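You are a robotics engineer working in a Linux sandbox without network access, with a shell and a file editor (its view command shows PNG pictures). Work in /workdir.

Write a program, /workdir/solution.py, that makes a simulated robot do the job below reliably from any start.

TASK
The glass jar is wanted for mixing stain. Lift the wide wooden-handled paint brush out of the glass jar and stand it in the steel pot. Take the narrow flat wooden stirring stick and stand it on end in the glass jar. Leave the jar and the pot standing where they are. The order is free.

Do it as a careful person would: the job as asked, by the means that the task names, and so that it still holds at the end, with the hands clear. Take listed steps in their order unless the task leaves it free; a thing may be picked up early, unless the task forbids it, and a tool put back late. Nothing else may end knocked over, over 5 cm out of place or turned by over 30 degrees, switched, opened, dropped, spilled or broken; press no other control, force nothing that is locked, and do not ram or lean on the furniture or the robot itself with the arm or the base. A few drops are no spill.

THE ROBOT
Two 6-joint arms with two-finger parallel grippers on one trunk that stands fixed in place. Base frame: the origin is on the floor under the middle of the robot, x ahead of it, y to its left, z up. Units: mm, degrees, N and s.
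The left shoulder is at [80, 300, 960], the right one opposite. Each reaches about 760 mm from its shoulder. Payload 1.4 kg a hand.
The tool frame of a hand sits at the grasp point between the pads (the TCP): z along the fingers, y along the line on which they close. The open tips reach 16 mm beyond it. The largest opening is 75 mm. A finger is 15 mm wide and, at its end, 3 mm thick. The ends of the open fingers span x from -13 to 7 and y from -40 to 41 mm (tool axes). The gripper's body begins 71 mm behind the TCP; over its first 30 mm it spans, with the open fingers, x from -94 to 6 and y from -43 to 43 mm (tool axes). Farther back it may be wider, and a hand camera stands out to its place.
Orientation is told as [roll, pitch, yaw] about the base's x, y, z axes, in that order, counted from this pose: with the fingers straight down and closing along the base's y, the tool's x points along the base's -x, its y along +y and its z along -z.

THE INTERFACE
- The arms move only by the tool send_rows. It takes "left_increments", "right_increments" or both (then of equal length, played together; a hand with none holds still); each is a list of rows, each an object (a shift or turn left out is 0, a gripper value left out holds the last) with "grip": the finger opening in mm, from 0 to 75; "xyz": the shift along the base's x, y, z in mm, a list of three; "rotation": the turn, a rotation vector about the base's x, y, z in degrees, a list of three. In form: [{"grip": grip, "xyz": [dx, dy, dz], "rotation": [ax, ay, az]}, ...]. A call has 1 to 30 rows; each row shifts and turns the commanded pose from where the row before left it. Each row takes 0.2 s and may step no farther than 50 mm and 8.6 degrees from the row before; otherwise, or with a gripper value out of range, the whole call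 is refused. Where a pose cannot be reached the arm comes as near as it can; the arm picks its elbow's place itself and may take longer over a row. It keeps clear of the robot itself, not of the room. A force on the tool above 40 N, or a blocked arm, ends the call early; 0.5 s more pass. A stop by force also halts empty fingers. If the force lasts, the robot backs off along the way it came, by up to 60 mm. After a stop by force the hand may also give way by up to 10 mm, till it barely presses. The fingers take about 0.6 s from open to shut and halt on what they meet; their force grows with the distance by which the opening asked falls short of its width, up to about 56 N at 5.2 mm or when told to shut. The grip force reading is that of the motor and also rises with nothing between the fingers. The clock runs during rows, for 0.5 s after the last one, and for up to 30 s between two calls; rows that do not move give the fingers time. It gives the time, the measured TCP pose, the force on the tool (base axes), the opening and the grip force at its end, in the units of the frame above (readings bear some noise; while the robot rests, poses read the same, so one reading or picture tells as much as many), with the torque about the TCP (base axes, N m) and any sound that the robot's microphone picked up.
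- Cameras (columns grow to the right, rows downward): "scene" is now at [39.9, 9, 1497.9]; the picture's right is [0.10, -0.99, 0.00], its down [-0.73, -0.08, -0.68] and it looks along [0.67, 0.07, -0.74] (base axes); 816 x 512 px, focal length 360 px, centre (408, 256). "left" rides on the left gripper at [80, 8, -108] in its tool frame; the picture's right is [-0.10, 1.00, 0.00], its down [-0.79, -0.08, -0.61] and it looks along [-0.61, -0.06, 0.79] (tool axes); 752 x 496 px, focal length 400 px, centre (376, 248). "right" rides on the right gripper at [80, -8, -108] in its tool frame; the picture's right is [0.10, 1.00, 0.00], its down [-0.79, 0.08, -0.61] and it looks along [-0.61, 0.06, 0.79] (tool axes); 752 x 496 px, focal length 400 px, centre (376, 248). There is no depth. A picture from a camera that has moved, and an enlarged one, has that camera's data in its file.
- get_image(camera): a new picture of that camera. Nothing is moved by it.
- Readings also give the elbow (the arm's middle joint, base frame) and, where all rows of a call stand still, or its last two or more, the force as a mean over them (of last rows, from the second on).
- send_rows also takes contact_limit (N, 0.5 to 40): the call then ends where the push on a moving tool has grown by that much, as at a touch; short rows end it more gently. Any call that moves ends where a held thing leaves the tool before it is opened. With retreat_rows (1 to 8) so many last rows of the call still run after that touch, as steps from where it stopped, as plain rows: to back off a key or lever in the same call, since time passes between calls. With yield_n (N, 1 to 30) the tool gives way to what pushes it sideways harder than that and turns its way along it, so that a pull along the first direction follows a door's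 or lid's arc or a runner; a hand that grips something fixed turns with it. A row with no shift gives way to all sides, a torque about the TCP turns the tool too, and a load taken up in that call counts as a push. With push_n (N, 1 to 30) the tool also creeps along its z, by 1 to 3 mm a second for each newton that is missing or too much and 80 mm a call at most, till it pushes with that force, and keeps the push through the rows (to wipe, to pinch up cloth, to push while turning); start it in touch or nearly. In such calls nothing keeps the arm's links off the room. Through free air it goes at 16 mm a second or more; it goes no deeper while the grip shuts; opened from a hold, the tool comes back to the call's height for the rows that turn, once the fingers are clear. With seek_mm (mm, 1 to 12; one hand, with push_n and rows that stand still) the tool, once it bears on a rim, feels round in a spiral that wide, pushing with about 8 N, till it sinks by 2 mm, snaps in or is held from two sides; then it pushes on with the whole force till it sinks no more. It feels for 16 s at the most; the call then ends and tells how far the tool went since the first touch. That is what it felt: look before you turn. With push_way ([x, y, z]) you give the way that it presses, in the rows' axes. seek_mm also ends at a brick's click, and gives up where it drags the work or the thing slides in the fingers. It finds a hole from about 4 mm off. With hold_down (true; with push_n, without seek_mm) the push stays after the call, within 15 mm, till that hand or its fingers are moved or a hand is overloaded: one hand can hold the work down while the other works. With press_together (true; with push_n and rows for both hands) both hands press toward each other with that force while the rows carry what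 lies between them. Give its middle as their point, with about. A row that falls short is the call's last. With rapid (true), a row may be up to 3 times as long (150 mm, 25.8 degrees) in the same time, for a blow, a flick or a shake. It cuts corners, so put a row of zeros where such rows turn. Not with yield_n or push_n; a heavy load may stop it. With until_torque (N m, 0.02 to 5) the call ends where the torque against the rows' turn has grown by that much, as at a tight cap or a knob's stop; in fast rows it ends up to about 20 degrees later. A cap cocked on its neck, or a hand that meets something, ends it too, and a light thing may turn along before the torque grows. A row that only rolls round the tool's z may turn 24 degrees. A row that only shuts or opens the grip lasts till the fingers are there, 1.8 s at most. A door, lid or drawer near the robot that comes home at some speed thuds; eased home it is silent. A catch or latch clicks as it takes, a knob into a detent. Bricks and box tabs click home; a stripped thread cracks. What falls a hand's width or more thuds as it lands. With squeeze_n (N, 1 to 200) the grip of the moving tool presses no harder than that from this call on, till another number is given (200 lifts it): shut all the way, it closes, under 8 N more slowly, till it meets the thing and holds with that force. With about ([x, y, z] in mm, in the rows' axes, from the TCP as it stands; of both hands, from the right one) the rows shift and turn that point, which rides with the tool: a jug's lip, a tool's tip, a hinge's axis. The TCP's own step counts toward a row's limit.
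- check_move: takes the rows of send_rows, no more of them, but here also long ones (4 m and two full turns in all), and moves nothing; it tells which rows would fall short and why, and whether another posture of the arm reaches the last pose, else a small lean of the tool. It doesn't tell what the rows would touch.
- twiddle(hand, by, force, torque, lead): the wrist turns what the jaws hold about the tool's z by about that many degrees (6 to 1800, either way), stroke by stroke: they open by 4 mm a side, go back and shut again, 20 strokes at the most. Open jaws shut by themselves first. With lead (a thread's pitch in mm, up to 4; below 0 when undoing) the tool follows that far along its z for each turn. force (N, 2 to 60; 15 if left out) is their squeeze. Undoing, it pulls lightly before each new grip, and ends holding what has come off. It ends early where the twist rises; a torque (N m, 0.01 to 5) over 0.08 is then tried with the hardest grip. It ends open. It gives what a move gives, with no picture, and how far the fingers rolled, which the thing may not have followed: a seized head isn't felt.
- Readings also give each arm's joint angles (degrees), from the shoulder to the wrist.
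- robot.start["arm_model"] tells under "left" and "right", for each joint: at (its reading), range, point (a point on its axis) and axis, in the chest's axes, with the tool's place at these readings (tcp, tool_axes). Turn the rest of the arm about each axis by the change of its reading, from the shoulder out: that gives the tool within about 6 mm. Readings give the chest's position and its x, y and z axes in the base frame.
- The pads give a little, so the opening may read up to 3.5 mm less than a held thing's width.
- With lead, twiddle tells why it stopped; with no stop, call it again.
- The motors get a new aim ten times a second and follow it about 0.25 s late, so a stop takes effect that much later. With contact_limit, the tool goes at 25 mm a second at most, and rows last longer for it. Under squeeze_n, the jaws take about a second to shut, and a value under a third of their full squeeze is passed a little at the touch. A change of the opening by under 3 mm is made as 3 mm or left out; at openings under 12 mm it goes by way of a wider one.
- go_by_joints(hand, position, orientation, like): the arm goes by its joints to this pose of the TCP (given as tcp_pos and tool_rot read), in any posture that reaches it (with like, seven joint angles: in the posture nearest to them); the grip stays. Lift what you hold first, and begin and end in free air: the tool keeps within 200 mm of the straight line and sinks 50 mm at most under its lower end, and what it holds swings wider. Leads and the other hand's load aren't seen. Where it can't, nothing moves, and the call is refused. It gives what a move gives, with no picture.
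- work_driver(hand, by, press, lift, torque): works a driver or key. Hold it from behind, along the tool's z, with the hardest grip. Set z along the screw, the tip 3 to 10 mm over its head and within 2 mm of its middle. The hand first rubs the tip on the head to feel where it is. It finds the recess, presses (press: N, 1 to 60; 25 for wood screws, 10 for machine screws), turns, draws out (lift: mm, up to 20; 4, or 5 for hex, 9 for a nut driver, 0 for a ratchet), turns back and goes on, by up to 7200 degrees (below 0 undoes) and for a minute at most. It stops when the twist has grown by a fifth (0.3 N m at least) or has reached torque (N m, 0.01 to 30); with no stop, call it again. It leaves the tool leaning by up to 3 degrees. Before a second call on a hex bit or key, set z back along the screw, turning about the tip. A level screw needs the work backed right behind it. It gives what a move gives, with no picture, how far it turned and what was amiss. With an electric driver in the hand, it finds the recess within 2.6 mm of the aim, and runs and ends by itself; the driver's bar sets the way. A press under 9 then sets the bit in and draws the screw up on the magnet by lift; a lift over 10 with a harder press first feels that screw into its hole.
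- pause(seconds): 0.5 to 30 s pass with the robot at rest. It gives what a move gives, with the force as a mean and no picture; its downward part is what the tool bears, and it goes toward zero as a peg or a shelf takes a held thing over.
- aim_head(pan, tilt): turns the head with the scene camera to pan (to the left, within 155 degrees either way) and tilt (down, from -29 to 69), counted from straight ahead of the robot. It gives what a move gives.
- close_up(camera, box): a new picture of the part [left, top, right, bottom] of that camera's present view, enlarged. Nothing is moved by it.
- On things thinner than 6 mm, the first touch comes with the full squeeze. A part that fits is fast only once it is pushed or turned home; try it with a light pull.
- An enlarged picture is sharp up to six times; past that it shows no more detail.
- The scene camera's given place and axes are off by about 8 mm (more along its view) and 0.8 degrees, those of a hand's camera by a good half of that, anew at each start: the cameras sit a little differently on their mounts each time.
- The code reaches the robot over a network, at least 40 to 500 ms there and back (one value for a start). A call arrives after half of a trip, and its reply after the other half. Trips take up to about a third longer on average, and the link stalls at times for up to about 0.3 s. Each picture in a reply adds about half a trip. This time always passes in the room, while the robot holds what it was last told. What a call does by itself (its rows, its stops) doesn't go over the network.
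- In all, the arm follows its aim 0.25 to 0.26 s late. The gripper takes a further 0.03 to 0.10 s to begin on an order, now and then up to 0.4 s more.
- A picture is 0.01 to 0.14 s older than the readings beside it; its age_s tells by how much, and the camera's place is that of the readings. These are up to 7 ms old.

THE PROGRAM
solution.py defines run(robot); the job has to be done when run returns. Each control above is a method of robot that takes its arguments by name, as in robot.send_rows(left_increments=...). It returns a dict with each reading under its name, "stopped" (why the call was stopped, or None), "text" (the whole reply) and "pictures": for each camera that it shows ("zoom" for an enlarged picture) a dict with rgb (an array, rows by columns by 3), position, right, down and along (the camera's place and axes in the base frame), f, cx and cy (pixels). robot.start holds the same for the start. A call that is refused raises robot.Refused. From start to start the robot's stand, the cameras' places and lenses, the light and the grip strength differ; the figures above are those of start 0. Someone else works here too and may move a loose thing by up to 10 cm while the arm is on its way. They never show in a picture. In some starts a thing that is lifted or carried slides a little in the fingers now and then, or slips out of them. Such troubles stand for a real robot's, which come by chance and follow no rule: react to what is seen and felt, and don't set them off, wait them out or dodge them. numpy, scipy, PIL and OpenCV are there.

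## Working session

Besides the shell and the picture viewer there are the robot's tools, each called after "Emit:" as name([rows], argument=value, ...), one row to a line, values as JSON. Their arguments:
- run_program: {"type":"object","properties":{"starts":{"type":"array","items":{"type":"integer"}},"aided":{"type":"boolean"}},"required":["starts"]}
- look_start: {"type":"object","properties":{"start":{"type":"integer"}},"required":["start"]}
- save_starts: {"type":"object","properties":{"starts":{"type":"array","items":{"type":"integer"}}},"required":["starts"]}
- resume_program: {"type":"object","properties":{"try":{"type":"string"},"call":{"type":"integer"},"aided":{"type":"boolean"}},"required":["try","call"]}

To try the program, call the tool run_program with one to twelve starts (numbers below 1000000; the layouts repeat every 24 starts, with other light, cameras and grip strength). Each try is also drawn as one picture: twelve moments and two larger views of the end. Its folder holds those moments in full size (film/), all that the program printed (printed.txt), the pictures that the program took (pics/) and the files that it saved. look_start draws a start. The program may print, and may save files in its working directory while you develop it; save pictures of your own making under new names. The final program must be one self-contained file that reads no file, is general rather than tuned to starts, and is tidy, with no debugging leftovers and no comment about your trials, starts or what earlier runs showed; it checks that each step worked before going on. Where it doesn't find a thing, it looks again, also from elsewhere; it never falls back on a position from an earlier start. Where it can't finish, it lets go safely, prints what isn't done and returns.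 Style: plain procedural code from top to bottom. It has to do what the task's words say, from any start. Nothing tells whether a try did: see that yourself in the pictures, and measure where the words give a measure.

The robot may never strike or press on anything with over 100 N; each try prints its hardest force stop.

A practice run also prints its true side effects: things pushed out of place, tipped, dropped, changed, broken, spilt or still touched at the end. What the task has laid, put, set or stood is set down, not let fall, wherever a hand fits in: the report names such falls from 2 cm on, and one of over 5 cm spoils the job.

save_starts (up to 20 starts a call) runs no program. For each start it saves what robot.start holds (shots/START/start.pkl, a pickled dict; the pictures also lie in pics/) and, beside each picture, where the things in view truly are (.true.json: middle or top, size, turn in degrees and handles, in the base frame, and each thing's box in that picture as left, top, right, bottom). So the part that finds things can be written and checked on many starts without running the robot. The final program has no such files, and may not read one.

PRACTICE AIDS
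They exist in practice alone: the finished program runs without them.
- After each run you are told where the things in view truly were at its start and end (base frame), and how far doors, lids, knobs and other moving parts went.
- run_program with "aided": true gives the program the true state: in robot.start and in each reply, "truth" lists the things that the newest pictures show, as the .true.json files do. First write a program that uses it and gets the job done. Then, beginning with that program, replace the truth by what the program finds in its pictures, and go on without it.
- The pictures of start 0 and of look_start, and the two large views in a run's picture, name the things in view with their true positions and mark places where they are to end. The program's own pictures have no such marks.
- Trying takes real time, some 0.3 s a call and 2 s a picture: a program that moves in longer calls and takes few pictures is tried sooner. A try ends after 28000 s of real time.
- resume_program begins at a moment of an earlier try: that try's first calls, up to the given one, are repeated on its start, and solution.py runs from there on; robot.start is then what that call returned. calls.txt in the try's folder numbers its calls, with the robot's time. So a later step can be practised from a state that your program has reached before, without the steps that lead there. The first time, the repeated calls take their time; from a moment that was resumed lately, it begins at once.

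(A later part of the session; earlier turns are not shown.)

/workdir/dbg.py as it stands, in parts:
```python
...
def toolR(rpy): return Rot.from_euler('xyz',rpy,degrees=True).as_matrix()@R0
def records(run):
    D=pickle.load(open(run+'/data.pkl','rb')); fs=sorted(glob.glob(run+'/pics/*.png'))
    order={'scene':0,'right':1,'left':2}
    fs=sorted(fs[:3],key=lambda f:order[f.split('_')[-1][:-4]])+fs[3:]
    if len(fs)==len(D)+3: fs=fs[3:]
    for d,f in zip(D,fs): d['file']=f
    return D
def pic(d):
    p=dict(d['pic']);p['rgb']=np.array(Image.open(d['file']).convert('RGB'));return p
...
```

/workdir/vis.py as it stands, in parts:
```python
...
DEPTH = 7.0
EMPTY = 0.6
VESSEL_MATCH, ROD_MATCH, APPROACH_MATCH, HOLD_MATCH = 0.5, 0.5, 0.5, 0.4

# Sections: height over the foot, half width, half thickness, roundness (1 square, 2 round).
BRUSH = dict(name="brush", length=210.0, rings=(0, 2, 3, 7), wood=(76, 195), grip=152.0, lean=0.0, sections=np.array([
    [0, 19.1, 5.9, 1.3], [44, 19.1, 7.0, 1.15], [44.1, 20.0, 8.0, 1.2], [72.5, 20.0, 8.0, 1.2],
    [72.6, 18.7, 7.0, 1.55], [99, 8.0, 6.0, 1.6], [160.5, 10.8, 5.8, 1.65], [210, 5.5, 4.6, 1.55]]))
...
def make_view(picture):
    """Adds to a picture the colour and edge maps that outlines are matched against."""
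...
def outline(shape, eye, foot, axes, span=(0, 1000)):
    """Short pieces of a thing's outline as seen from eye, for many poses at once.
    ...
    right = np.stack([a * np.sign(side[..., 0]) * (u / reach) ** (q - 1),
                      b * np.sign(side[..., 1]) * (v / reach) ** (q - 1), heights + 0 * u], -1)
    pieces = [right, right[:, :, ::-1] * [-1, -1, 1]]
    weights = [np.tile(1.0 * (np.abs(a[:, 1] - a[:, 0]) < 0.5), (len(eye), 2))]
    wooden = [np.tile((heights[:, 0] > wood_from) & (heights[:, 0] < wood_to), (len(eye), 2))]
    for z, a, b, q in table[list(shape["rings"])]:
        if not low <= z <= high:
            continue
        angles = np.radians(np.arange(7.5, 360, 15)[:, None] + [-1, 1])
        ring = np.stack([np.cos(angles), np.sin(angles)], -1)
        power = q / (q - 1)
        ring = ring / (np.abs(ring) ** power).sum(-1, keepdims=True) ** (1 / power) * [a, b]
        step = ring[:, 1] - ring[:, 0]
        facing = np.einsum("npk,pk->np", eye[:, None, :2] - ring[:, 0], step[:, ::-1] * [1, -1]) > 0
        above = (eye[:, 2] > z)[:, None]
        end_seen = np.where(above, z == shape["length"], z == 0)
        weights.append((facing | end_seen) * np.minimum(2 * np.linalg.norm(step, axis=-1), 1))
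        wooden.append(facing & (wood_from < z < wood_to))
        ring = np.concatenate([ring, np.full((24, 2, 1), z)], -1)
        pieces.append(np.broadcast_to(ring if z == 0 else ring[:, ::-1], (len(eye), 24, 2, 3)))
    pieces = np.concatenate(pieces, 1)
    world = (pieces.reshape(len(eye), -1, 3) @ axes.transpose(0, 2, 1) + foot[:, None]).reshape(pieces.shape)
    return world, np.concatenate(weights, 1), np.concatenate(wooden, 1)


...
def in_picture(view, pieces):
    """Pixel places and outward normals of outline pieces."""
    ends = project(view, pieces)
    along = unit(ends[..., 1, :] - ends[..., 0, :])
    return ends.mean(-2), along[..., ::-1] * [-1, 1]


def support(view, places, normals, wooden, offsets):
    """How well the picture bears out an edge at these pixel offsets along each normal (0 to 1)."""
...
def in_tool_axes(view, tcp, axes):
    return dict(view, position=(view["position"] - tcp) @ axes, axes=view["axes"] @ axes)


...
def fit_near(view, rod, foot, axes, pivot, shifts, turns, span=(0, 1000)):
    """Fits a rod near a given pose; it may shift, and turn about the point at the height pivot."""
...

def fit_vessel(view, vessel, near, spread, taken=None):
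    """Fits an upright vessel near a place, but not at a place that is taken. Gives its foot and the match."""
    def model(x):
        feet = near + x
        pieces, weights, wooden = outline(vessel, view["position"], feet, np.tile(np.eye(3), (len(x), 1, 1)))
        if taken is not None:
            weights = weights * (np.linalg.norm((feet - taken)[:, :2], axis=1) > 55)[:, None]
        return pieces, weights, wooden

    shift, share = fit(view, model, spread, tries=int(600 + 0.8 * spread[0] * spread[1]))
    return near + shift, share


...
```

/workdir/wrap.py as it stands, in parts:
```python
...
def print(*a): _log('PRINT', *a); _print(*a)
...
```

```bash
cd /workdir && cat ctl.py
```

```text
class Setback(Exception):
    """A step did not work out."""


# ---------------------------------------------------------------- moving

def note(state, reply):
    state["readings"].update({key: value for key, value in reply.items() if key != "pictures"})
    return reply


def tool_pose(state, hand):
    readings = state["readings"]
    axes = Rotation.from_euler("xyz", readings[hand + "_tool_rot"], degrees=True).as_matrix()
    return np.array(readings[hand + "_tcp_pos"], float), axes * [-1, 1, -1]


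def opening(state, hand):
    return state["readings"][hand + "_gripper_width"]


def outward(hand, point):
    """The level direction from a hand's shoulder to a point."""
    return unit((point - [60, 300 * SIDE[hand], 0]) * [1, 1, 0])


def across(axis, heading):
    """Tool axes for holding a rod with this axis, the fingers pointing as near to heading as they can."""
    along = unit(heading - axis * (heading @ axis))
    return np.stack([-axis, np.cross(axis, along), along], -1)


def leaning(heading, degrees):
    """The upright direction, leaned back from heading."""
    return np.cos(np.radians(degrees)) * UP - np.sin(np.radians(degrees)) * heading


def rotation_between(start, end):
    return Rotation.from_matrix(end @ start.T).as_rotvec(degrees=True)


def send(robot, state, hand, rows):
    reply = note(state, robot.send_rows(**{hand + "_increments": rows}))
    if reply["stopped"]:
        raise Setback(reply["stopped"])
    return "out of reach" not in reply["text"]


def move(robot, state, hand, target, axes, point=(0, 0, 0), step=25, passes=1, within=3):
    """Takes a point that rides with the tool straight to target while the tool turns to axes.

    The joints are soft, so further passes make up what is still missing. Gives the distance that is left.
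    """
    for done in range(passes + 1):
        tcp, now = tool_pose(state, hand)
        shift, rotation = target - tcp - now @ point, rotation_between(now, axes)
        distance, angle = np.linalg.norm(shift), np.linalg.norm(rotation)
        if done == passes or (done and distance < within and angle < 2):
            break
        swing = np.radians(angle) * np.linalg.norm(point)
        count = int(min(max((distance + swing) / step, angle / 5) + 2.5, 30))
        shares = np.minimum(np.minimum(np.arange(1, count + 1), np.arange(count, 0, -1)), 2.0)
        shares /= shares.sum()
        progress = np.r_[0, np.cumsum(shares)][:, None]
        shifts = np.diff(progress * shift - turn(progress * rotation) @ now @ point, axis=0)
        rows = [{"xyz": xyz.tolist(), "rotation": (share * rotation).tolist()} for xyz, share in zip(shifts, shares)]
        if not send(robot, state, hand, rows):
            tcp, now = tool_pose(state, hand)
            return np.linalg.norm(target - tcp - now @ point)
    return distance


def can_reach(robot, state, hand, poses):
    rows, (tcp, now) = [], tool_pose(state, hand)
    for target, axes in poses:
        rows.append({"xyz": (target - tcp).tolist(), "rotation": rotation_between(now, axes).tolist()})
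        tcp, now = target, axes
    return "every row is in reach" in robot.check_move(**{hand + "_increments": rows})["text"]


def set_grip(robot, state, hand, width):
    note(state, robot.send_rows(**{hand + "_increments": [{"grip": width}] * 2}))


def lane(state):
    """The distance ahead at which a hand or a rod passes in front of both vessels and what leans in them."""
    return min(state["jar"][0], state["pot"][0]) - 150


def rest(robot, state, hand):
    """Draws an empty hand back and takes it to its own side."""
    tcp, axes = tool_pose(state, hand)
    home = np.array([400, 300 * SIDE[hand], 1080])
    if np.linalg.norm(tcp - home) < 40:
        return
    move(robot, state, hand, tcp - 70 * axes[:, 2], axes, step=18)
    tcp = tool_pose(state, hand)[0]
    front = np.array([min(tcp[0], lane(state)), tcp[1], max(tcp[2], home[2])])
    move(robot, state, hand, front, across(UP, unit(outward(hand, front) + AHEAD)))
    move(robot, state, hand, home, across(UP, AHEAD), step=35)


# ---------------------------------------------------------------- looking

def aim_head(robot, state, pan, tilt):
    note(state, robot.aim_head(pan=pan, tilt=tilt))
    picture = robot.get_image(camera="scene")["pictures"]["scene"]
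    state["head"] = dict(picture, axes=np.array([picture["right"], picture["down"], picture["along"]], float))


def head_view(robot, state, centre, radius):
    """An enlarged picture that shows this many mm above and below a point."""
    head = state["head"]
    size = np.array(head["rgb"].shape[1::-1])
    half = np.minimum(size / size[1] * radius * head["f"] / np.linalg.norm(centre - head["position"]), size / 2)
    middle = np.clip(project(head, centre), half, size - half)
    box = [int(round(edge)) for edge in (*(middle - half), *(middle + half))]
    view = make_view(robot.close_up(camera="scene", box=box)["pictures"]["zoom"])
    view["position"] = view["position"] + state["head_shift"]
    return view


def hand_view(robot, state, hand):
    """A picture of a hand's camera, in that hand's tool axes."""
    view = in_tool_axes(make_view(robot.get_image(camera=hand)["pictures"][hand]), *tool_pose(state, hand))
    view["position"], view["axes"] = state["mount"].get(hand, (view["position"], view["axes"]))
    return view


def calibrate_hand(robot, state, hand):
    """Finds where a hand's camera sits from where it sees the open fingers."""
    view = hand_view(robot, state, hand)
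    shift, share = fit_fingers(view, opening(state, hand))
    if share > 0.7:
        state["mount"][hand] = view["position"] + shift, view["axes"]


def find_vessels(robot, state):
    """Searches the bench for the pot and the jar, from several directions of the head if need be."""
    for pan, middle in ((0, [590, 20]), (6, [560, 160]), (-6, [560, -160]), (3, [680, 0]), (-3, [470, 0])):
        aim_head(robot, state, pan, 43)
        middle = np.array([*middle, BENCH_Z])
        wide = head_view(robot, state, middle + 50 * UP, 210)
        found = []
        for vessel in (POT, JAR):
            taken = found[0] if found else None
            rough = fit_vessel(wide, vessel, middle, [90, 150, 0.1], taken)[0]
            view = head_view(robot, state, rough + 110 * UP, 150)
            base, share = fit_vessel(view, vessel, rough, [8, 8, 6], taken)
            if share < VESSEL_MATCH:
                break
            found.append(base)
        if len(found) == 2:
            rise = (BENCH_Z - np.mean(found, 0)[2]) * UP
            state["head_shift"] = state["head_shift"] + rise
            state["pot"], state["jar"] = (np.r_[base[:2], BENCH_Z] for base in found)
            return
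    raise Setback("the jar and the pot are not both to be seen")


def look_at_vessel(robot, state, vessel):
    """Measures a vessel's place anew, searching round about if it is not where it was. Gives the picture."""
    name = vessel["name"]
    other = state["pot" if vessel is JAR else "jar"]
    for attempt in range(2):
        view = head_view(robot, state, state[name] + 125 * UP, 150)
        base, share = fit_vessel(view, vessel, state[name], [6, 6, 0.1], other)
        if share > VESSEL_MATCH:
            state[name] = base
            return view
        if not attempt:
            wide = head_view(robot, state, state[name] + 60 * UP, 210)
            base, share = fit_vessel(wide, vessel, state[name], [70, 70, 0.1], other)
            if share > VESSEL_MATCH:
                state[name] = base
    raise Setback(f"the {name} is not to be seen")


def look_into(robot, state, rod, vessel):
    """The pose of a rod if it stands in this vessel, else None."""
    view = look_at_vessel(robot, state, vessel)
    foot, axes, share = fit_standing(view, rod, vessel, state[vessel["name"]])
    return (foot, axes) if share > ROD_MATCH else None


# ---------------------------------------------------------------- holding

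def look_at_hold(robot, state, hold):
    """Measures how a rod sits in the fingers now; it may have slid, swung or rolled over."""
    hand, rod = hold["hand"], hold["rod"]
    if opening(state, hand) < EMPTY:
        raise Setback(f"the {rod['name']} is not in the fingers")
    view = hand_view(robot, state, hand)
    foot, axes = hold["seen"]
    height = foot[0] / -axes[0, 2]
    guesses = [axes]
    if abs(opening(state, hand) - hold["width"]) > 4:
        guesses.append(axes @ turn([0, 0, 90]))
    fits = [fit_near(view, rod, foot, guess, height, [12, 1.5, 5], [5, 4, 2], (height - 100, 1000)) for guess in guesses]
    foot, axes, share = max(fits, key=lambda result: result[2])
    if share > HOLD_MATCH:
        hold["seen"] = foot, axes
    elif opening(state, hand) < 1:
        raise Setback(f"the {rod['name']} is not in the fingers")
    hold["width"] = opening(state, hand)


def held_pose(hold):
    """Foot and axes of a held rod in the tool's axes as the arm reads them."""
    foot, axes = hold["seen"]
    return hold["twist"] @ foot + hold["offset"], hold["twist"] @ axes


def held_in_room(state, hold):
    tcp, tool = tool_pose(state, hold["hand"])
    foot, axes = held_pose(hold)
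    return tcp + tool @ foot, tool @ axes


def carry(robot, state, hold, target, lean=0.0, **how):
    """Takes a held rod's foot straight to target; the rod ends leaning toward the shoulder by lean."""
    heading = outward(hold["hand"], target)
    foot, axes = held_pose(hold)
    tool = across(leaning(heading, lean), heading) @ across(axes[:, 2], UP).T
    return move(robot, state, hold["hand"], target, tool, foot, **how)


def choose_grasp(robot, state, hand, rod, foot, axes):
    """Tool axes for taking a rod, across its width if the arm can come from that side, else by its faces."""
    point = foot + rod["grip"] * axes[:, 2]
    radial = outward(hand, point)
    options = []
    for column, handicap in ((1, 0.0), (0, 0.35)):
        heading = axes[:, column] * np.sign(axes[:, column] @ radial)
        options.append((handicap - heading @ radial, heading))
    for give in (0, 0.25, 0.6, 1.5):
        for _, heading in sorted(options, key=lambda option: option[0]):
            tool = across(axes[:, 2], heading + give * radial)
            if can_reach(robot, state, hand, [(point - 80 * tool[:, 2], tool), (point + 12 * tool[:, 2], tool)]):
                return tool
    raise Setback(f"the {rod['name']} is out of the {hand} hand's reach")


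def take(robot, state, hand, rod, foot, axes):
    """Closes a hand on a standing rod, guided by the hand's camera. Gives the hold."""
    point = foot + rod["grip"] * axes[:, 2]
    tool = choose_grasp(robot, state, hand, rod, foot, axes)
    wanted = tool.T @ axes
    before = point - 75 * tool[:, 2]
    front = np.array([min(before[0], lane(state)), before[1], max(before[2], 1050)])
    move(robot, state, hand, front, across(UP, unit(tool[:, 2] + outward(hand, front))), step=35)
    move(robot, state, hand, before, tool, passes=2, within=6)

    tcp, tool = tool_pose(state, hand)
    seen, spread, gap = (tool.T @ (foot - tcp), tool.T @ axes), ([16, 18, 20], [6, 4, 4]), 30
    for _ in range(8):
        view = hand_view(robot, state, hand)
        *seen, share = fit_near(view, rod, *seen, rod["grip"], *spread, span=(rod["grip"] - 90, 1000))
        if share < APPROACH_MATCH:
            raise Setback(f"the {hand} hand's camera does not find the {rod['name']}")
        miss = seen[0] + rod["grip"] * seen[1][:, 2] + DEPTH * UP
        askew = rotation_between(wanted, seen[1])
        if (np.abs(miss) < [6, 2.5, 5]).all() and np.linalg.norm(askew) < 5:
            break
        tcp, tool = tool_pose(state, hand)
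        aligned = tool @ turn(askew * (1 if gap else 0.6))
        place = tcp + tool @ (miss - DEPTH * UP)
        move(robot, state, hand, place + (DEPTH - gap) * aligned[:, 2], aligned, step=12, passes=3, within=2)
        moved, turned = tool_pose(state, hand)
        seen = turned.T @ (tcp + tool @ seen[0] - moved), turned.T @ tool @ seen[1]
        spread, gap = ([5, 5, 7], [4, 2.5, 2.5]), 0
    else:
        if (np.abs(miss) > [12, 6, 10]).any():
            raise Setback(f"the {hand} hand does not settle round the {rod['name']}")

    tcp, tool = tool_pose(state, hand)
    twist = tool.T @ axes @ seen[1].T
    hold = dict(hand=hand, rod=rod, seen=seen, twist=twist, offset=tool.T @ (foot - tcp) - twist @ seen[0])
    set_grip(robot, state, hand, 0)
    hold["width"] = opening(state, hand)
    look_at_hold(robot, state, hold)
    return hold


def lift_clear(robot, state, hold):
    """Raises a held rod until its foot is above both rims, allowing for what it slides on the way."""
    for _ in range(4):
        foot = held_in_room(state, hold)[0]
        if foot[2] > CARRY_Z - 12:
            return
        carry(robot, state, hold, np.r_[foot[:2], CARRY_Z], lean=14, step=14, passes=2, within=8)
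        look_at_hold(robot, state, hold)
    raise Setback(f"the {hold['rod']['name']} does not come clear")


def wait_aside(robot, state, hold, goal):
    """Carries a rod round the front of the vessels to its hand's own side."""
    foot = held_in_room(state, hold)[0]
    beside = state[goal["name"]][1] + 200 * SIDE[hold["hand"]]
    for place in ([lane(state) + 20, foot[1]], [lane(state) + 20, beside]):
        carry(robot, state, hold, np.r_[place, CARRY_Z], lean=5)


def centre_over(robot, state, hold, vessel):
    """Brings a held rod's foot over the middle of a vessel, by the head camera."""
    rod, spread = hold["rod"], [16, 16, 0.3]
    for _ in range(7):
        look_at_hold(robot, state, hold)
        view = look_at_vessel(robot, state, vessel)
        foot, axes = held_in_room(state, hold)
        found, found_axes, share = fit_near(view, rod, foot, axes, 0, spread, [4, 4, 8], span=(0, rod["grip"] - 45))
        if share < ROD_MATCH:
            raise Setback(f"the head camera does not find the held {rod['name']}")
        hold["offset"] = hold["offset"] + tool_pose(state, hold["hand"])[1].T @ (found - foot)
        base = state[vessel["name"]]
        if np.linalg.norm((base - found)[:2]) < 4.5:
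            return
        above = max(found[2], base[2] + vessel["length"] + 22)
        carry(robot, state, hold, np.r_[base[:2], above], step=12, passes=2, within=2.5)
        spread = [8, 8, 0.3]
    raise Setback(f"the {rod['name']} does not settle over the {vessel['name']}")


def put(robot, state, hold, vessel):
    """Stands a held rod on a vessel's floor and lets go."""
    hand, rod, name = hold["hand"], hold["rod"], vessel["name"]
    look_at_vessel(robot, state, vessel)
    carry(robot, state, hold, np.r_[state[name][:2], CARRY_Z], passes=2, within=6)
    centre_over(robot, state, hold, vessel)

    floor, rim = state[name] + FLOOR * UP, vessel["length"] - FLOOR
    for height, lean in ((rim - 25, 0), (rim - 65, 0), (14, 0.7 * rod["lean"])):
        if carry(robot, state, hold, floor + height * UP, lean, step=9, passes=2, within=4) > 12:
            raise Setback(f"the {rod['name']} does not go down into the {name}")
    look_at_hold(robot, state, hold)
    stalled = 0
    while stalled < 2:
        foot = held_in_room(state, hold)[0]
        if foot[2] < floor[2] - 14:
            break
        send(robot, state, hand, [{"xyz": [0, 0, -2]}] * 2)
        height = held_in_room(state, hold)[0][2]
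        stalled = stalled + 1 if foot[2] - height < 1.5 and height < floor[2] + 12 else 0
    set_grip(robot, state, hand, 75)


# ---------------------------------------------------------------- the job

def run(robot):
    state = dict(readings={}, mount={}, head_shift=np.zeros(3))
    note(state, robot.start)
    for hand in SIDE:
        calibrate_hand(robot, state, hand)
        tcp, axes = tool_pose(state, hand)
        move(robot, state, hand, tcp + 75 * UP, turn([0, -10, 0]) @ axes)
        move(robot, state, hand, np.array([400, 300 * SIDE[hand], 1080]), across(UP, AHEAD))
    find_vessels(robot, state)
    hands = ("right", "left") if state["pot"][1] < state["jar"][1] else ("left", "right")
    jobs = [dict(rod=BRUSH, start=JAR, goal=POT, hand=hands[0], hold=None, done=False),
            dict(rod=STICK, start=POT, goal=JAR, hand=hands[1], hold=None, done=False)]
    for _ in range(14):
        open_jobs = [job for job in jobs if not job["done"]]
        if not open_jobs:
            break
        to_take = [job for job in open_jobs if not job["hold"]]
        job = to_take[0] if to_take else open_jobs[-1]
        rod, hand = job["rod"], job["hand"]
        try:
            if to_take:
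                pose = look_into(robot, state, rod, job["start"])
                if pose is None:
                    raise Setback(f"the {rod['name']} is not to be seen")
                job["hold"] = take(robot, state, hand, rod, *pose)
                lift_clear(robot, state, job["hold"])
                if len(to_take) > 1:
                    wait_aside(robot, state, job["hold"], job["goal"])
            else:
                put(robot, state, job["hold"], job["goal"])
                job["hold"] = None
                rest(robot, state, hand)
                job["done"] = look_into(robot, state, rod, job["goal"]) is not None
        except Setback as setback:
            print("setback:", setback)
            note(state, robot.pause(seconds=0.6))
            if job["hold"] and opening(state, hand) > EMPTY:
                lift_clear(robot, state, job["hold"])
            else:
                job["hold"] = None
                set_grip(robot, state, hand, 75)
                rest(robot, state, hand)
    print("done:", [job["done"] for job in jobs])
```

```bash
cd /workdir && cat wrap.py build.sh show.py dbg.py mont.py; ls runs runs/008_start2 runs/008_start2/pics
```

```text
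# ======== development wrapper
import pickle, sys, time, traceback
_LOG = open('log.txt', 'w'); _DATA = []; _S = {}; _FITS = []
def _log(*a): _LOG.write(' '.join(map(str, a)) + '\n'); _LOG.flush()
def _r(x, n=0): return np.round(np.array(x, float), n).astype(int if n == 0 else float).tolist()
def _stack():
    return '>'.join(f.name for f in traceback.extract_stack() if f.name in globals() and not f.name.startswith('_') and f.name not in ('run', 'fit', 'send', 'move', 'note'))
def _truth():
    o = ''
    for n in ('stain brush', 'stir stick'):
        if n in _S: t = _S[n]; o += f" {n.split()[1]} {_r(t['centre'])} y{t['yaw']:.0f} t{t['tilt']} f{t['foot_top_z'][0]:.0f}"
    for n in ('brush jar', 'stick pot'):
        if n in _S: o += f" {_r(_S[n]['centre'][:2])}"
    return o
class _Proxy:
    def __init__(s, robot):
        s.r = robot; s.Refused = robot.Refused; s.start = s.keep('start', {}, robot.start); s.n = 0
    def keep(s, name, kw, r):
        _S.update({k: v for k, v in r.items() if k not in ('pictures', 'truth')})
        for t in r.get('truth', []): _S[t['name']] = t
        for c, p in r.get('pictures', {}).items():
            _DATA.append(dict(cam=c, pic={k: v for k, v in p.items() if k != 'rgb'}, state=dict(_S), where=_stack()))
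        if name in ('send_rows', 'go_by_joints'):
            h = 'left' if 'left_increments' in kw or kw.get('hand') == 'left' else 'right'
            _log(f"#{s.n} {_S['t']} {_stack()} {h[0]} {_r(_S[h+'_tcp_pos'])} F{_r(_S[h+'_ft_force'])} w{_S[h+'_gripper_width']} |{_truth()}",
                 'STOP ' + r['stopped'] if r['stopped'] else '', *['REACH ' + l[-70:] for l in r['text'].split('\n') if 'out of reach' in l or 'sound' in l or 'heard' in l])
        return {k: v for k, v in r.items() if k != 'truth'}
    def __getattr__(s, name):
        def call(**kw):
            s.n += 1
            return s.keep(name, kw, getattr(s.r, name)(**kw))
        return call
_fit = fit
def fit(view, model, spread, *a, **k):
    t = time.process_time(); x, share = _fit(view, model, spread, *a, **k)
    _log(f"   fit{len(_FITS)} pic{len(_DATA)-1} {_stack()} {_r(x, 1)} {share:.2f} ({time.process_time()-t:.1f}s)")
    pieces, w, _ = model(x[None]); pl = in_picture(view, pieces)[0][0]
    _FITS.append(dict(pic=len(_DATA) - 1, where=_stack(), x=x, share=share, points=pl[w[0] > .05].astype(np.float32)))
    return x, share
_print = print
def print(*a): _log('PRINT', *a); _print(*a)
_centre_over = centre_over
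def centre_over(robot, state, hold, vessel):
    _centre_over(robot, state, hold, vessel)
    f, a = held_in_room(state, hold)
    _log('HOVER', hold['rod']['name'], 'est foot-base', _r(f - state[vessel['name']]), 'est mid-base', _r(f + a[:, 2] * hold['rod']['length'] / 2 - state[vessel['name']]), '|', _truth())
_look_at_hold = look_at_hold
def look_at_hold(robot, state, hold):
    _look_at_hold(robot, state, hold)
    f, a = hold['seen']; hgt = f[0] / -a[0, 2]
    _log('   HOLD', hold['rod']['name'], 'grip', _r(hgt), 'at', _r(f + hgt * a[:, 2]), 'axis', _r(np.degrees(a[1:, 2])), 'w', hold['width'], 'footz', _r(held_in_room(state, hold)[0][2]), '|', _truth())
_run = run
def run(robot):
    try: _run(_Proxy(robot))
    except Exception: _log(traceback.format_exc()); raise
    finally: pickle.dump(_DATA, open('data.pkl', 'wb')); pickle.dump(_FITS, open('fits.pkl', 'wb'))
cd /workdir; cat vis.py ctl.py > main.py
if [ "$1" = final ]; then cp main.py solution.py; else cat main.py wrap.py > solution.py; fi
python3 -c "import ast;ast.parse(open('solution.py').read())"
import sys
from dbg import *
def overlay(run,k):
    D=records(run);F=pickle.load(open(run+'/fits.pkl','rb'));f=F[k];im=pic(D[f['pic']])['rgb'].copy()
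    for p in f['points']:
        if np.abs(p).max()<5000: cv2.circle(im,tuple(((p-.5)*8).astype(int).tolist()),12,(0,255,0),-1,cv2.LINE_AA,3)
    cv2.putText(im,f"{run[5:]} fit{k} {f['share']:.2f}",(5,22),0,.7,(255,255,0),2);return im
if __name__=='__main__':
    ims=[]
    for a in sys.argv[3:]:
        run,ks=a.split(':');ims+=[overlay('runs/'+run,int(k)) for k in ks.split(',')]
    mont(ims,cols=int(sys.argv[1]),w=int(sys.argv[2]))
import pickle,glob,json,time,numpy as np,cv2
from PIL import Image
from scipy.spatial.transform import Rotation as Rot
from mont import mont
R0=np.diag([-1.,1,-1])
def toolR(rpy): return Rot.from_euler('xyz',rpy,degrees=True).as_matrix()@R0
def records(run):
    D=pickle.load(open(run+'/data.pkl','rb')); fs=sorted(glob.glob(run+'/pics/*.png'))
    order={'scene':0,'right':1,'left':2}
    fs=sorted(fs[:3],key=lambda f:order[f.split('_')[-1][:-4]])+fs[3:]
    if len(fs)==len(D)+3: fs=fs[3:]
    for d,f in zip(D,fs): d['file']=f
    return D
def pic(d):
    p=dict(d['pic']);p['rgb']=np.array(Image.open(d['file']).convert('RGB'));return p
def draw(V,im,view,pieces,w,col=(0,255,0)):
    pl,n=V.in_picture(view,pieces)
    for p,q,ww in zip(pl[0],n[0],w[0]):
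        if ww>0.05 and np.abs(p).max()<5000:
            cv2.circle(im,tuple(((p-.5)*8).astype(int).tolist()),10,col,-1,cv2.LINE_AA,3)
def drawthing(V,im,view,shape,foot,axes,span=(0,1000),col=(0,255,0)):
    pc,w,_=V.outline(shape,view['position'],foot[None],axes[None],span);draw(V,im,view,pc,w,col)
import sys
from PIL import Image,ImageDraw
def mont(files,out='m.png',cols=3,w=544):
    h=w*512//816
    M=Image.new('RGB',(w*cols,h*((len(files)+cols-1)//cols)))
    for i,f in enumerate(files):
        im=(Image.open(f) if isinstance(f,str) else Image.fromarray(f)).convert('RGB'); im.thumbnail((w,h),Image.LANCZOS)
        if isinstance(f,str): ImageDraw.Draw(im).text((3,3),f.replace('runs/','').replace('pics/',''),fill=(255,255,0))
        M.paste(im,(i%cols*w,i//cols*h))
    M.save(out)
if __name__=='__main__': mont(sys.argv[3:],cols=int(sys.argv[1]),w=int(sys.argv[2]))
runs:
002_start1
004_start0
005_start0
006_start1
006_start2
006_start3
006_start4
006_start5
006_start6
006_start7
006_start8
007_start0
007_start5
008_start2

runs/008_start2:
calls.txt
data.pkl
film
film.png
fits.pkl
log.txt
pics
printed.txt
solution.py

runs/008_start2/pics:
000_left.json
000_left.png
000_right.json
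000_right.png
000_scene.json
000_scene.png
001_left.json
001_left.png
005_right.json
005_right.png
010_scene.json
010_scene.png
011_zoom.json
011_zoom.png
012_zoom.json
012_zoom.png
013_zoom.json
013_zoom.png
014_zoom.json
014_zoom.png
021_right.json
021_right.png
026_right.json
026_right.png
029_right.json
029_right.png
031_right.json
031_right.png
035_right.json
035_right.png
039_zoom.json
039_zoom.png
045_left.json
045_left.png
049_left.json
049_left.png
051_left.json
051_left.png
054_left.json
054_left.png
058_left.json
058_left.png
060_left.json
060_left.png
062_zoom.json
062_zoom.png
066_left.json
066_left.png
067_zoom.json
067_zoom.png
071_left.json
071_left.png
072_zoom.json
072_zoom.png
080_left.json
080_left.png
090_zoom.json
090_zoom.png
091_zoom.json
091_zoom.png
093_right.json
093_right.png
095_zoom.json
095_zoom.png
098_right.json
098_right.png
099_zoom.json
099_zoom.png
106_right.json
106_right.png
120_zoom.json
120_zoom.png
```

```bash
cd /workdir && grep -n "fit\|HOLD\|HOVER" runs/008_start2/log.txt | cut -c1-220; python3 show.py 2 752 008_start2:18,19,20,28
```

```text
1:   fit0 pic3 calibrate_hand>fit_fingers [-1.2, -0.1, 4.1] 0.93 (0.3s)
4:   fit1 pic4 calibrate_hand>fit_fingers [1.3, 1.4, -5.1] 0.96 (0.3s)
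7:   fit2 pic6 find_vessels>fit_vessel [5.7, -62.0, -0.0] 0.74 (1.5s)
8:   fit3 pic7 find_vessels>fit_vessel [3.7, -0.3, -4.5] 0.74 (0.2s)
9:   fit4 pic7 find_vessels>fit_vessel [5.1, 96.8, -0.0] 0.74 (1.1s)
10:   fit5 pic8 find_vessels>fit_vessel [11.4, 2.2, -13.7] 0.79 (0.1s)
11:   fit6 pic9 look_into>look_at_vessel>fit_vessel [-3.9, -0.8, -0.0] 0.79 (0.2s)
12:   fit7 pic9 look_into>fit_standing>fit_thing [-1.0, -1.5, -1.5, 0.7, -0.0] 0.86 (2.5s)
16:   fit8 pic10 take>fit_near>fit_thing [18.0, 10.4, 35.5, 0.5, -0.3, -1.9] 0.96 (1.0s)
20:   fit9 pic11 take>fit_near>fit_thing [-4.1, 0.1, -4.4, -0.3, -0.1, 0.4] 0.77 (0.9s)
22:   fit10 pic12 take>fit_near>fit_thing [2.9, 0.4, -2.1, 0.0, 1.1, -0.1] 0.75 (0.8s)
24:   fit11 pic13 take>look_at_hold>look_at_hold>fit_near>fit_thing [0.6, -1.3, -3.7, 0.2, 2.2, 0.6] 0.62 (0.7s)
25:   HOLD brush grip 157 at [0, 0, -14] axis [-1, 3] w 19.9 footz 855 |  brush [600, 129, 959] y-90 t1 f854 stick [575, -30, 975] y-90 t15 f854 [600, 130] [600, -30]
28:   fit12 pic14 lift_clear>look_at_hold>look_at_hold>fit_near>fit_thing [-0.4, 0.1, 0.3, -1.4, 0.3, 0.1] 0.80 (0.9s)
29:   HOLD brush grip 156 at [0, 0, -13] axis [-1, 3] w 19.9 footz 1006 |  brush [570, 127, 1120] y-52 t17 f1016 stick [575, -30, 975] y-90 t15 f854 [600, 130] [600, -30]
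32:   fit13 pic15 look_into>look_at_vessel>fit_vessel [3.9, -0.4, 0.0] 0.74 (0.2s)
33:   fit14 pic15 look_into>fit_standing>fit_thing [-1.4, -0.3, -30.8, 2.0, 0.9] 0.88 (1.0s)
36:   fit15 pic16 take>fit_near>fit_thing [7.3, 6.5, 9.3, 0.5, 0.2, 3.7] 0.99 (0.7s)
39:   fit16 pic17 take>fit_near>fit_thing [-2.1, 3.3, 0.3, 0.2, -0.4, -0.3] 0.95 (0.7s)
41:   fit17 pic18 take>fit_near>fit_thing [2.5, -0.1, -1.0, -0.3, -0.1, 0.2] 0.87 (0.7s)
43:   fit18 pic19 take>look_at_hold>look_at_hold>fit_near>fit_thing [0.5, 0.2, 0.2, -0.9, -0.9, 0.2] 0.72 (0.7s)
44:   HOLD stick grip 198 at [0, 0, -7] axis [0, -1] w 22.0 footz 855 |  brush [465, -232, 1126] y-82 t9 f1021 stick [575, -31, 975] y-88 t15 f854 [600, 130] [600, -30]
47:   fit19 pic20 lift_clear>look_at_hold>look_at_hold>fit_near>fit_thing [36.3, 0.1, 0.3, -0.2, -0.1, -0.1] 0.73 (0.6s)
48:   HOLD stick grip 234 at [0, 0, -8] axis [0, -2] w 22.0 footz 975 |  brush [465, -233, 1126] y-82 t9 f1020 stick [586, -23, 1132] y-121 t15 f1010 [600, 130] [600, -30]
50:   fit20 pic21 lift_clear>look_at_hold>look_at_hold>fit_near>fit_thing [13.3, -0.1, 0.7, 0.1, 0.2, -0.1] 0.81 (0.7s)
51:   HOLD stick grip 247 at [0, 0, -7] axis [0, -1] w 22.0 footz 1000 |  brush [465, -233, 1126] y-82 t9 f1020 stick [585, -23, 1170] y-121 t16 f1049 [600, 130] [600, -30]
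52:   fit21 pic22 put>look_at_vessel>fit_vessel [0.3, 0.1, -0.0] 0.74 (0.2s)
55:   fit22 pic23 put>centre_over>centre_over>look_at_hold>look_at_hold>fit_near>fit_thing [4.0, -0.0, -1.1, -0.5, -1.5, -0.2] 0.81 (0.7s)
56:   HOLD stick grip 252 at [0, 0, -8] axis [0, -3] w 22.0 footz 1011 |  brush [465, -233, 1126] y-82 t9 f1020 stick [604, 127, 1189] y-107 t3 f1063 [600, 130] [600, -30]
57:   fit23 pic24 put>centre_over>centre_over>look_at_vessel>fit_vessel [-0.2, -0.2, -0.0] 0.77 (0.2s)
58:   fit24 pic24 put>centre_over>centre_over>fit_near>fit_thing [26.6, 9.9, 0.0, 0.6, 0.6, -0.5] 0.65 (0.7s)
61:   fit25 pic25 put>centre_over>centre_over>look_at_hold>look_at_hold>fit_near>fit_thing [2.4, 0.0, -0.3, -0.7, -0.0, -0.1] 0.81 (0.5s)
62:   HOLD stick grip 254 at [0, 0, -9] axis [0, -3] w 22.0 footz 1006 |  brush [465, -233, 1126] y-82 t9 f1020 stick [578, 118, 1187] y-107 t3 f1061 [600, 130] [600, -30]
63:   fit26 pic26 put>centre_over>centre_over>look_at_vessel>fit_vessel [0.2, 0.1, -0.0] 0.78 (0.2s)
64:   fit27 pic26 put>centre_over>centre_over>fit_near>fit_thing [1.3, 1.4, 0.0, 0.7, -0.1, -2.3] 0.67 (0.7s)
65:HOVER stick est foot-base [-2, 1, 156] est mid-base [-1, 1, 281] |  brush [465, -233, 1126] y-82 t9 f1020 stick [578, 118, 1187] y-107 t3 f1061 [600, 130] [600, -30]
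71:   fit28 pic27 put>look_at_hold>look_at_hold>fit_near>fit_thing [-1.5, -0.2, 0.9, -0.7, 0.8, 0.1] 0.86 (0.7s)
72:   HOLD stick grip 252 at [0, 0, -8] axis [0, -2] w 22.0 footz 870 |  brush [465, -233, 1125] y-82 t9 f1020 stick [553, 128, 1046] y-107 t10 f922 [596, 129] [600, -30]
80:   fit29 pic28 look_into>look_at_vessel>fit_vessel [-1.1, -0.1, -0.0] 0.73 (0.2s)
81:   fit30 pic28 look_into>fit_standing>fit_thing [21.4, -7.2, -25.0, 12.9, -24.1] 0.87 (1.4s)
82:   fit31 pic29 put>look_at_vessel>fit_vessel [-0.2, 0.0, 0.0] 0.76 (0.2s)
84:   fit32 pic30 put>centre_over>centre_over>look_at_hold>look_at_hold>fit_near>fit_thing [0.0, -0.1, 0.1, -0.3, -0.3, 0.2] 0.78 (0.8s)
85:   HOLD brush grip 156 at [0, 0, -13] axis [-1, 3] w 19.9 footz 1013 |  brush [605, -28, 1123] y-65 t4 f1017 stick [573, 143, 968] y-112 t25 f854 [600, 130] [600, -30]
86:   fit33 pic31 put>centre_over>centre_over>look_at_vessel>fit_vessel [0.0, 0.0, 0.0] 0.77 (0.2s)
87:   fit34 pic31 put>centre_over>centre_over>fit_near>fit_thing [23.1, 6.9, 0.0, -1.5, -2.1, -1.8] 0.84 (1.0s)
90:   fit35 pic32 put>centre_over>centre_over>look_at_hold>look_at_hold>fit_near>fit_thing [0.2, 0.0, 0.0, -1.5, -0.1, 0.2] 0.73 (0.6s)
91:   HOLD brush grip 157 at [0, 0, -13] axis [-1, 3] w 19.9 footz 1012 |  brush [583, -29, 1122] y-64 t4 f1016 stick [573, 143, 968] y-112 t25 f854 [600, 130] [600, -30]
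92:   fit36 pic33 put>centre_over>centre_over>look_at_vessel>fit_vessel [0.1, 0.0, 0.0] 0.74 (0.2s)
93:   fit37 pic33 put>centre_over>centre_over>fit_near>fit_thing [-1.6, 0.0, 0.0, -1.7, -2.2, -3.0] 0.78 (0.9s)
94:HOVER brush est foot-base [-2, 2, 162] est mid-base [-2, 2, 267] |  brush [583, -29, 1122] y-64 t4 f1016 stick [573, 143, 968] y-112 t25 f854 [600, 130] [600, -30]
99:   fit38 pic34 put>look_at_hold>look_at_hold>fit_near>fit_thing [-1.1, -0.0, -1.5, -0.7, 2.5, -0.0] 0.57 (1.0s)
100:   HOLD brush grip 155 at [0, 0, -15] axis [-1, 6] w 19.9 footz 870 |  brush [584, -31, 980] y-65 t4 f874 stick [573, 143, 968] y-112 t25 f854 [600, 130] [600, -30]
112:   fit39 pic35 look_into>look_at_vessel>fit_vessel [-0.3, 0.2, 0.0] 0.73 (0.2s)
113:   fit40 pic35 look_into>fit_standing>fit_thing [-4.0, -2.5, -18.0, -9.6, 12.5] 0.95 (1.1s)
```

View /workdir/m.png

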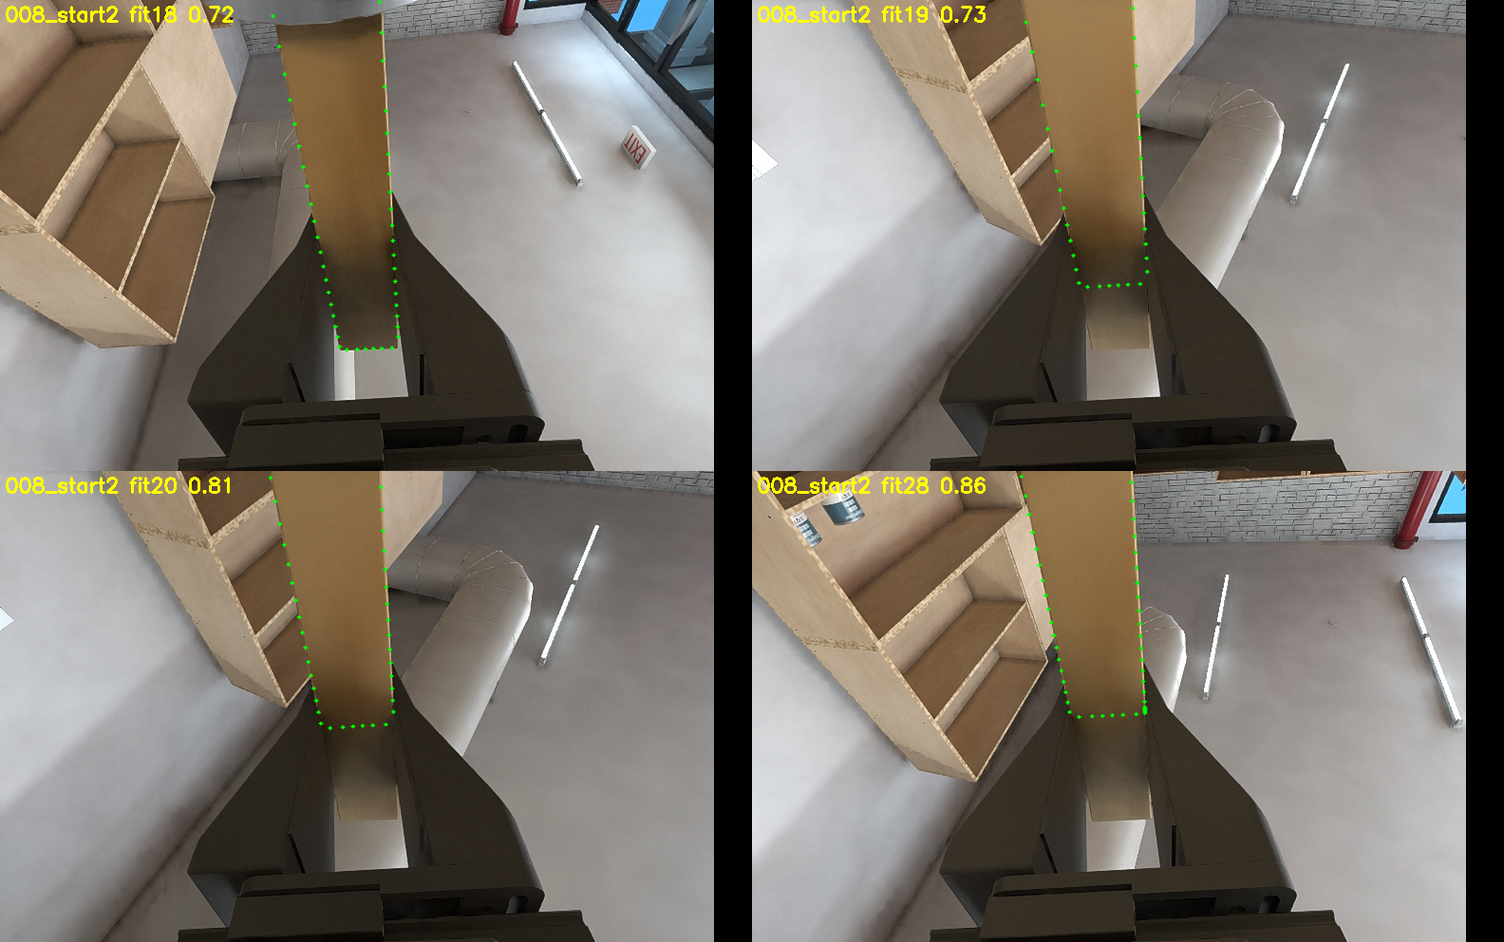

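```bash
cd /workdir && python3 show.py 2 752 008_start2:11,12,32,38; python3 -c "
from dbg import *
D=records('runs/008_start2')
s=D[31]['state']
for k in ('stain brush','stir stick','brush jar'): print(s[k])
"
```

```text
{'name': 'stain brush', 'centre': [605.0, -28.0, 1123.0], 'size': [40.0, 16.0, 210.0], 'yaw': -65.0, 'tilt': 4, 'foot_top_z': [1017.0, 1229.0]}
{'name': 'stir stick', 'centre': [573.0, 143.0, 968.0], 'size': [24.0, 4.0, 250.0], 'yaw': -112.0, 'tilt': 25, 'foot_top_z': [854.0, 1082.0]}
{'name': 'brush jar', 'centre': [600.0, 130.0, 905.0], 'size': [72.0, 68.0, 110.0], 'yaw': -90.0, 'tilt': 0, 'foot_top_z': [850.0, 960.0]}
```

View /workdir/m.png

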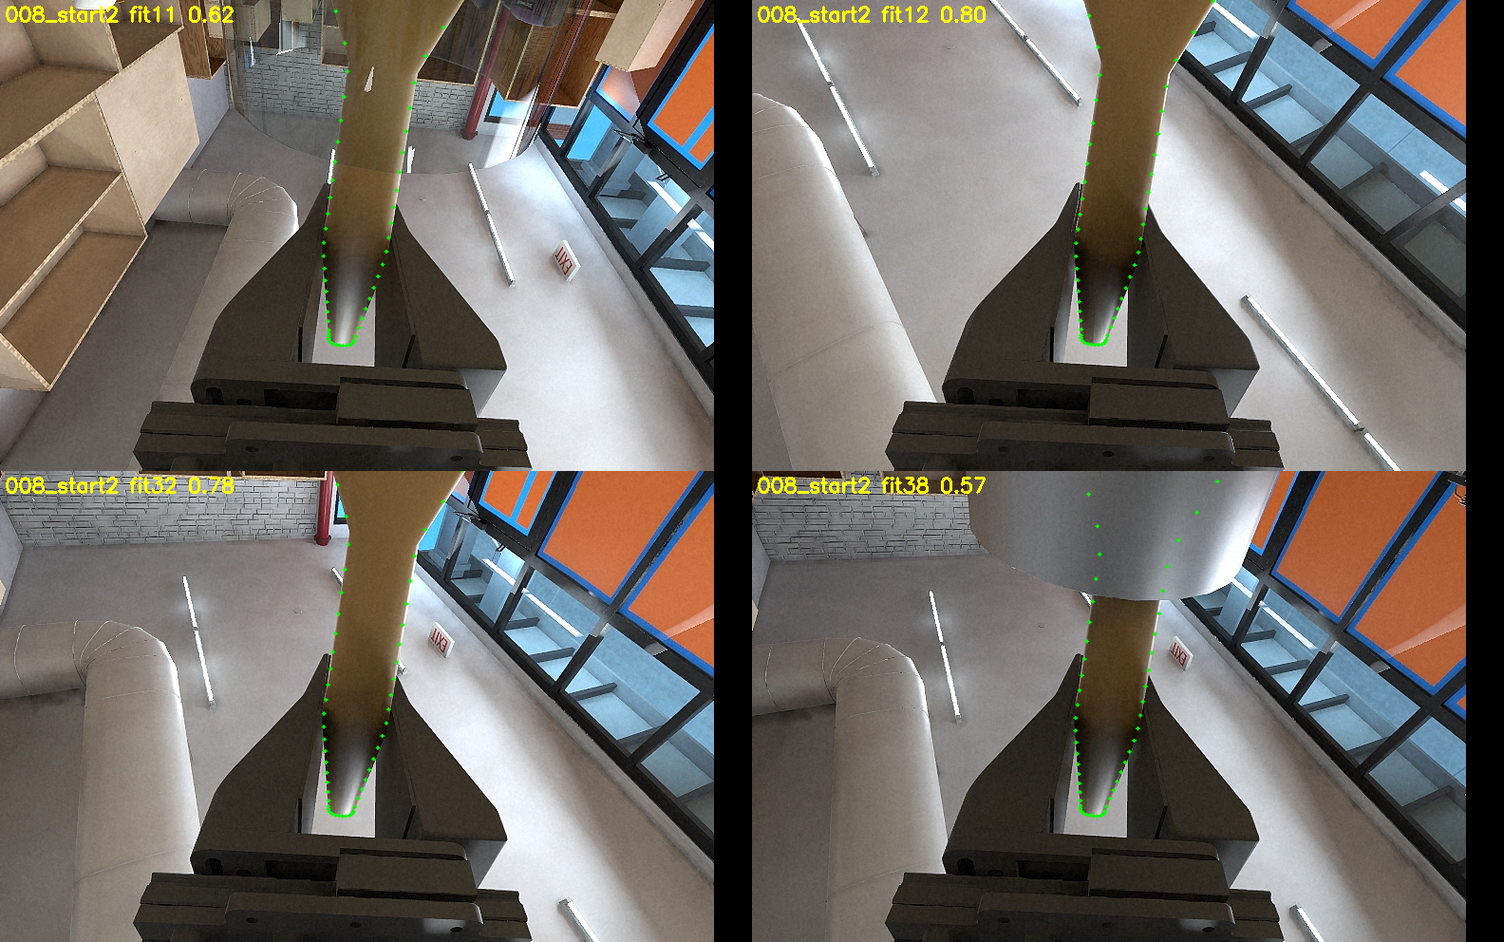

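```bash
cd /workdir && python3 - <<'E'
s=open('vis.py').read()
new='''def fit_held(view, rod, foot, axes):
    """Fits a rod in the fingers, in tool axes. The stick looks alike all along, so its top end tells how far it slid."""
    height = foot[0] / -axes[0, 2]
    if rod is BRUSH:
        return fit_near(view, rod, foot, axes, height, [12, 1.5, 5], [5, 4, 2], (height - 100, 1000))
    foot, axes, share = fit_near(view, rod, foot, axes, height, [0.1, 1.5, 3], [5, 2, 2], (height - 100, height - 10))
    slides = np.arange(-6, max(rod["length"] - height, 5), 0.25)
    feet = foot - slides[:, None] * axes[:, 2]
    whole = outline(rod, view["position"], feet, np.tile(axes, (len(feet), 1, 1)))
    end, weights, wooden = (part[:, -RING_PIECES:] for part in whole)
    found = support(view, *in_picture(view, end), wooden & False, np.zeros(1))[0][..., 0]
    merit = (found * weights).sum(1) / weights.sum(1) - 0.004 * np.abs(slides)
    return (feet[merit.argmax()] if merit.max() > 0.3 else foot), axes, share


def fit_vessel('''
s=s.replace('def fit_vessel(',new)
s=s.replace('''        angles = np.radians(np.arange(7.5, 360, 15)[:, None] + [-1, 1])''','''        angles = np.radians((np.arange(RING_PIECES)[:, None] + 0.5) * 360 / RING_PIECES + [-1, 1])''')
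s=s.replace("np.full((24, 2, 1), z)","np.full((RING_PIECES, 2, 1), z)").replace("(len(eye), 24, 2, 3)","(len(eye), RING_PIECES, 2, 3)")
s=s.replace("EMPTY = 0.6\n","EMPTY = 0.6\nRING_PIECES = 24\n")
open('vis.py','w').write(s)
E
cat > t1.py <<'E'
from dbg import *
import vis as V
D=records('runs/008_start2')
sh=np.array([-1.2,-.1,4.1])
ax0=np.array([[0,0,-1.],[1,0,0],[0,-1,0]])
for k in (19,20,21,23,25,27):
    d=D[k];st=d['state'];view=V.in_tool_axes(V.make_view(pic(d)),np.array(st['left_tcp_pos']),toolR(st['left_tool_rot']));view['position']=view['position']+sh
    for g in (198,180,165):
        f,a,s=V.fit_held(view,V.STICK,np.array([g,0,-7.]),ax0)
        h=f[0]/-a[0,2];print(k,g,round(h,1),np.round(f+h*a[:,2]),np.round(np.degrees(a[1:,2])),round(s,2),end=' | ')
    f,a,s=V.fit_held(view,V.STICK,np.array([198,0,-7.]),ax0)
    sl=np.arange(-30,55,1.);feet=f-sl[:,None]*a[:,2]
    end,w,wd=(p[:,-24:] for p in V.outline(V.STICK,view['position'],feet,np.tile(a,(len(feet),1,1))))
    fo=V.support(view,*V.in_picture(view,end),wd&False,np.zeros(1))[0][...,0]
    print();print(''.join(str(int(x*10)) for x in (fo*w).sum(1)/w.sum(1)), w[0].round(1))
E
python3 t1.py
```

```text
19 198 195.5 [ 0. -1. -7.] [-0. -1.] 0.9 | 19 180 195.3 [ 0. -1. -7.] [-0. -1.] 0.9 | 19 165 195.3 [ 0. -1. -7.] [-0. -1.] 0.9 | 
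0000000000000000000000000000399920000000000000000000000000000000000000000000001000000 [0.  0.  0.  1.  1.  0.9 0.9 1.  1.  0.  0.  0.  0.  0.  0.  0.  0.  0.
 0.  0.  0.  0.  0.  0. ]
20 198 196.7 [ 0. -1. -7.] [ 0. -1.] 0.92 | 20 180 196.7 [ 0. -1. -7.] [ 0. -1.] 0.92 | 20 165 159.7 [ 0. -1. -7.] [ 0. -1.] 0.92 | 
0000000000000000000000000000289700000000000000011210000000000000000000000000000000021 [0.  0.  0.  1.  1.  0.9 0.9 1.  1.  0.  0.  0.  0.  0.  0.  0.  0.  0.
 0.  0.  0.  0.  0.  0. ]
21 198 196.2 [ 0. -1. -7.] [ 0. -1.] 0.93 | 21 180 196.2 [ 0. -1. -7.] [ 0. -1.] 0.93 | 21 165 159.2 [ 0. -1. -7.] [ 0. -1.] 0.93 | 
0000000000000000000000000000289810000000000000001111000000000000000000000000000000011 [0.  0.  0.  1.  1.  0.9 0.9 1.  1.  0.  0.  0.  0.  0.  0.  0.  0.  0.
 0.  0.  0.  0.  0.  0. ]
23 198 196.7 [ 0. -1. -7.] [ 0. -1.] 0.98 | 23 180 196.7 [ 0. -1. -7.] [ 0. -1.] 0.98 | 23 165 159.7 [ 0. -1. -7.] [ 0. -1.] 0.98 | 
0000000000000000000000000000089810000000000000000000000000000000000000000000000000000 [0.  0.  0.  1.  1.  0.9 0.9 1.  1.  0.  0.  0.  0.  0.  0.  0.  0.  0.
 0.  0.  0.  0.  0.  0. ]
25 198 196.5 [ 0. -1. -7.] [ 0. -1.] 0.95 | 25 180 196.5 [ 0. -1. -7.] [ 0. -1.] 0.95 | 25 165 159.5 [ 0. -1. -7.] [ 0. -1.] 0.95 | 
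0000000000000000000000000000079710000000000000000011000000000000000000000000000000001 [0.  0.  0.  1.  1.  0.9 0.9 1.  1.  0.  0.  0.  0.  0.  0.  0.  0.  0.
 0.  0.  0.  0.  0.  0. ]
27 198 194.7 [ 0. -1. -7.] [ 0. -0.] 0.99 | 27 180 194.5 [ 0. -1. -7.] [ 0. -0.] 0.99 | 27 165 194.5 [ 0. -1. -7.] [ 0. -0.] 0.99 | 
0000000000000000000000000000199810000000000000000000000000000000000000000000001000000 [0.  0.  0.  1.  1.  0.9 0.9 1.  1.  0.  0.  0.  0.  0.  0.  0.  0.  0.
 0.  0.  0.  0.  0.  0. ]
```

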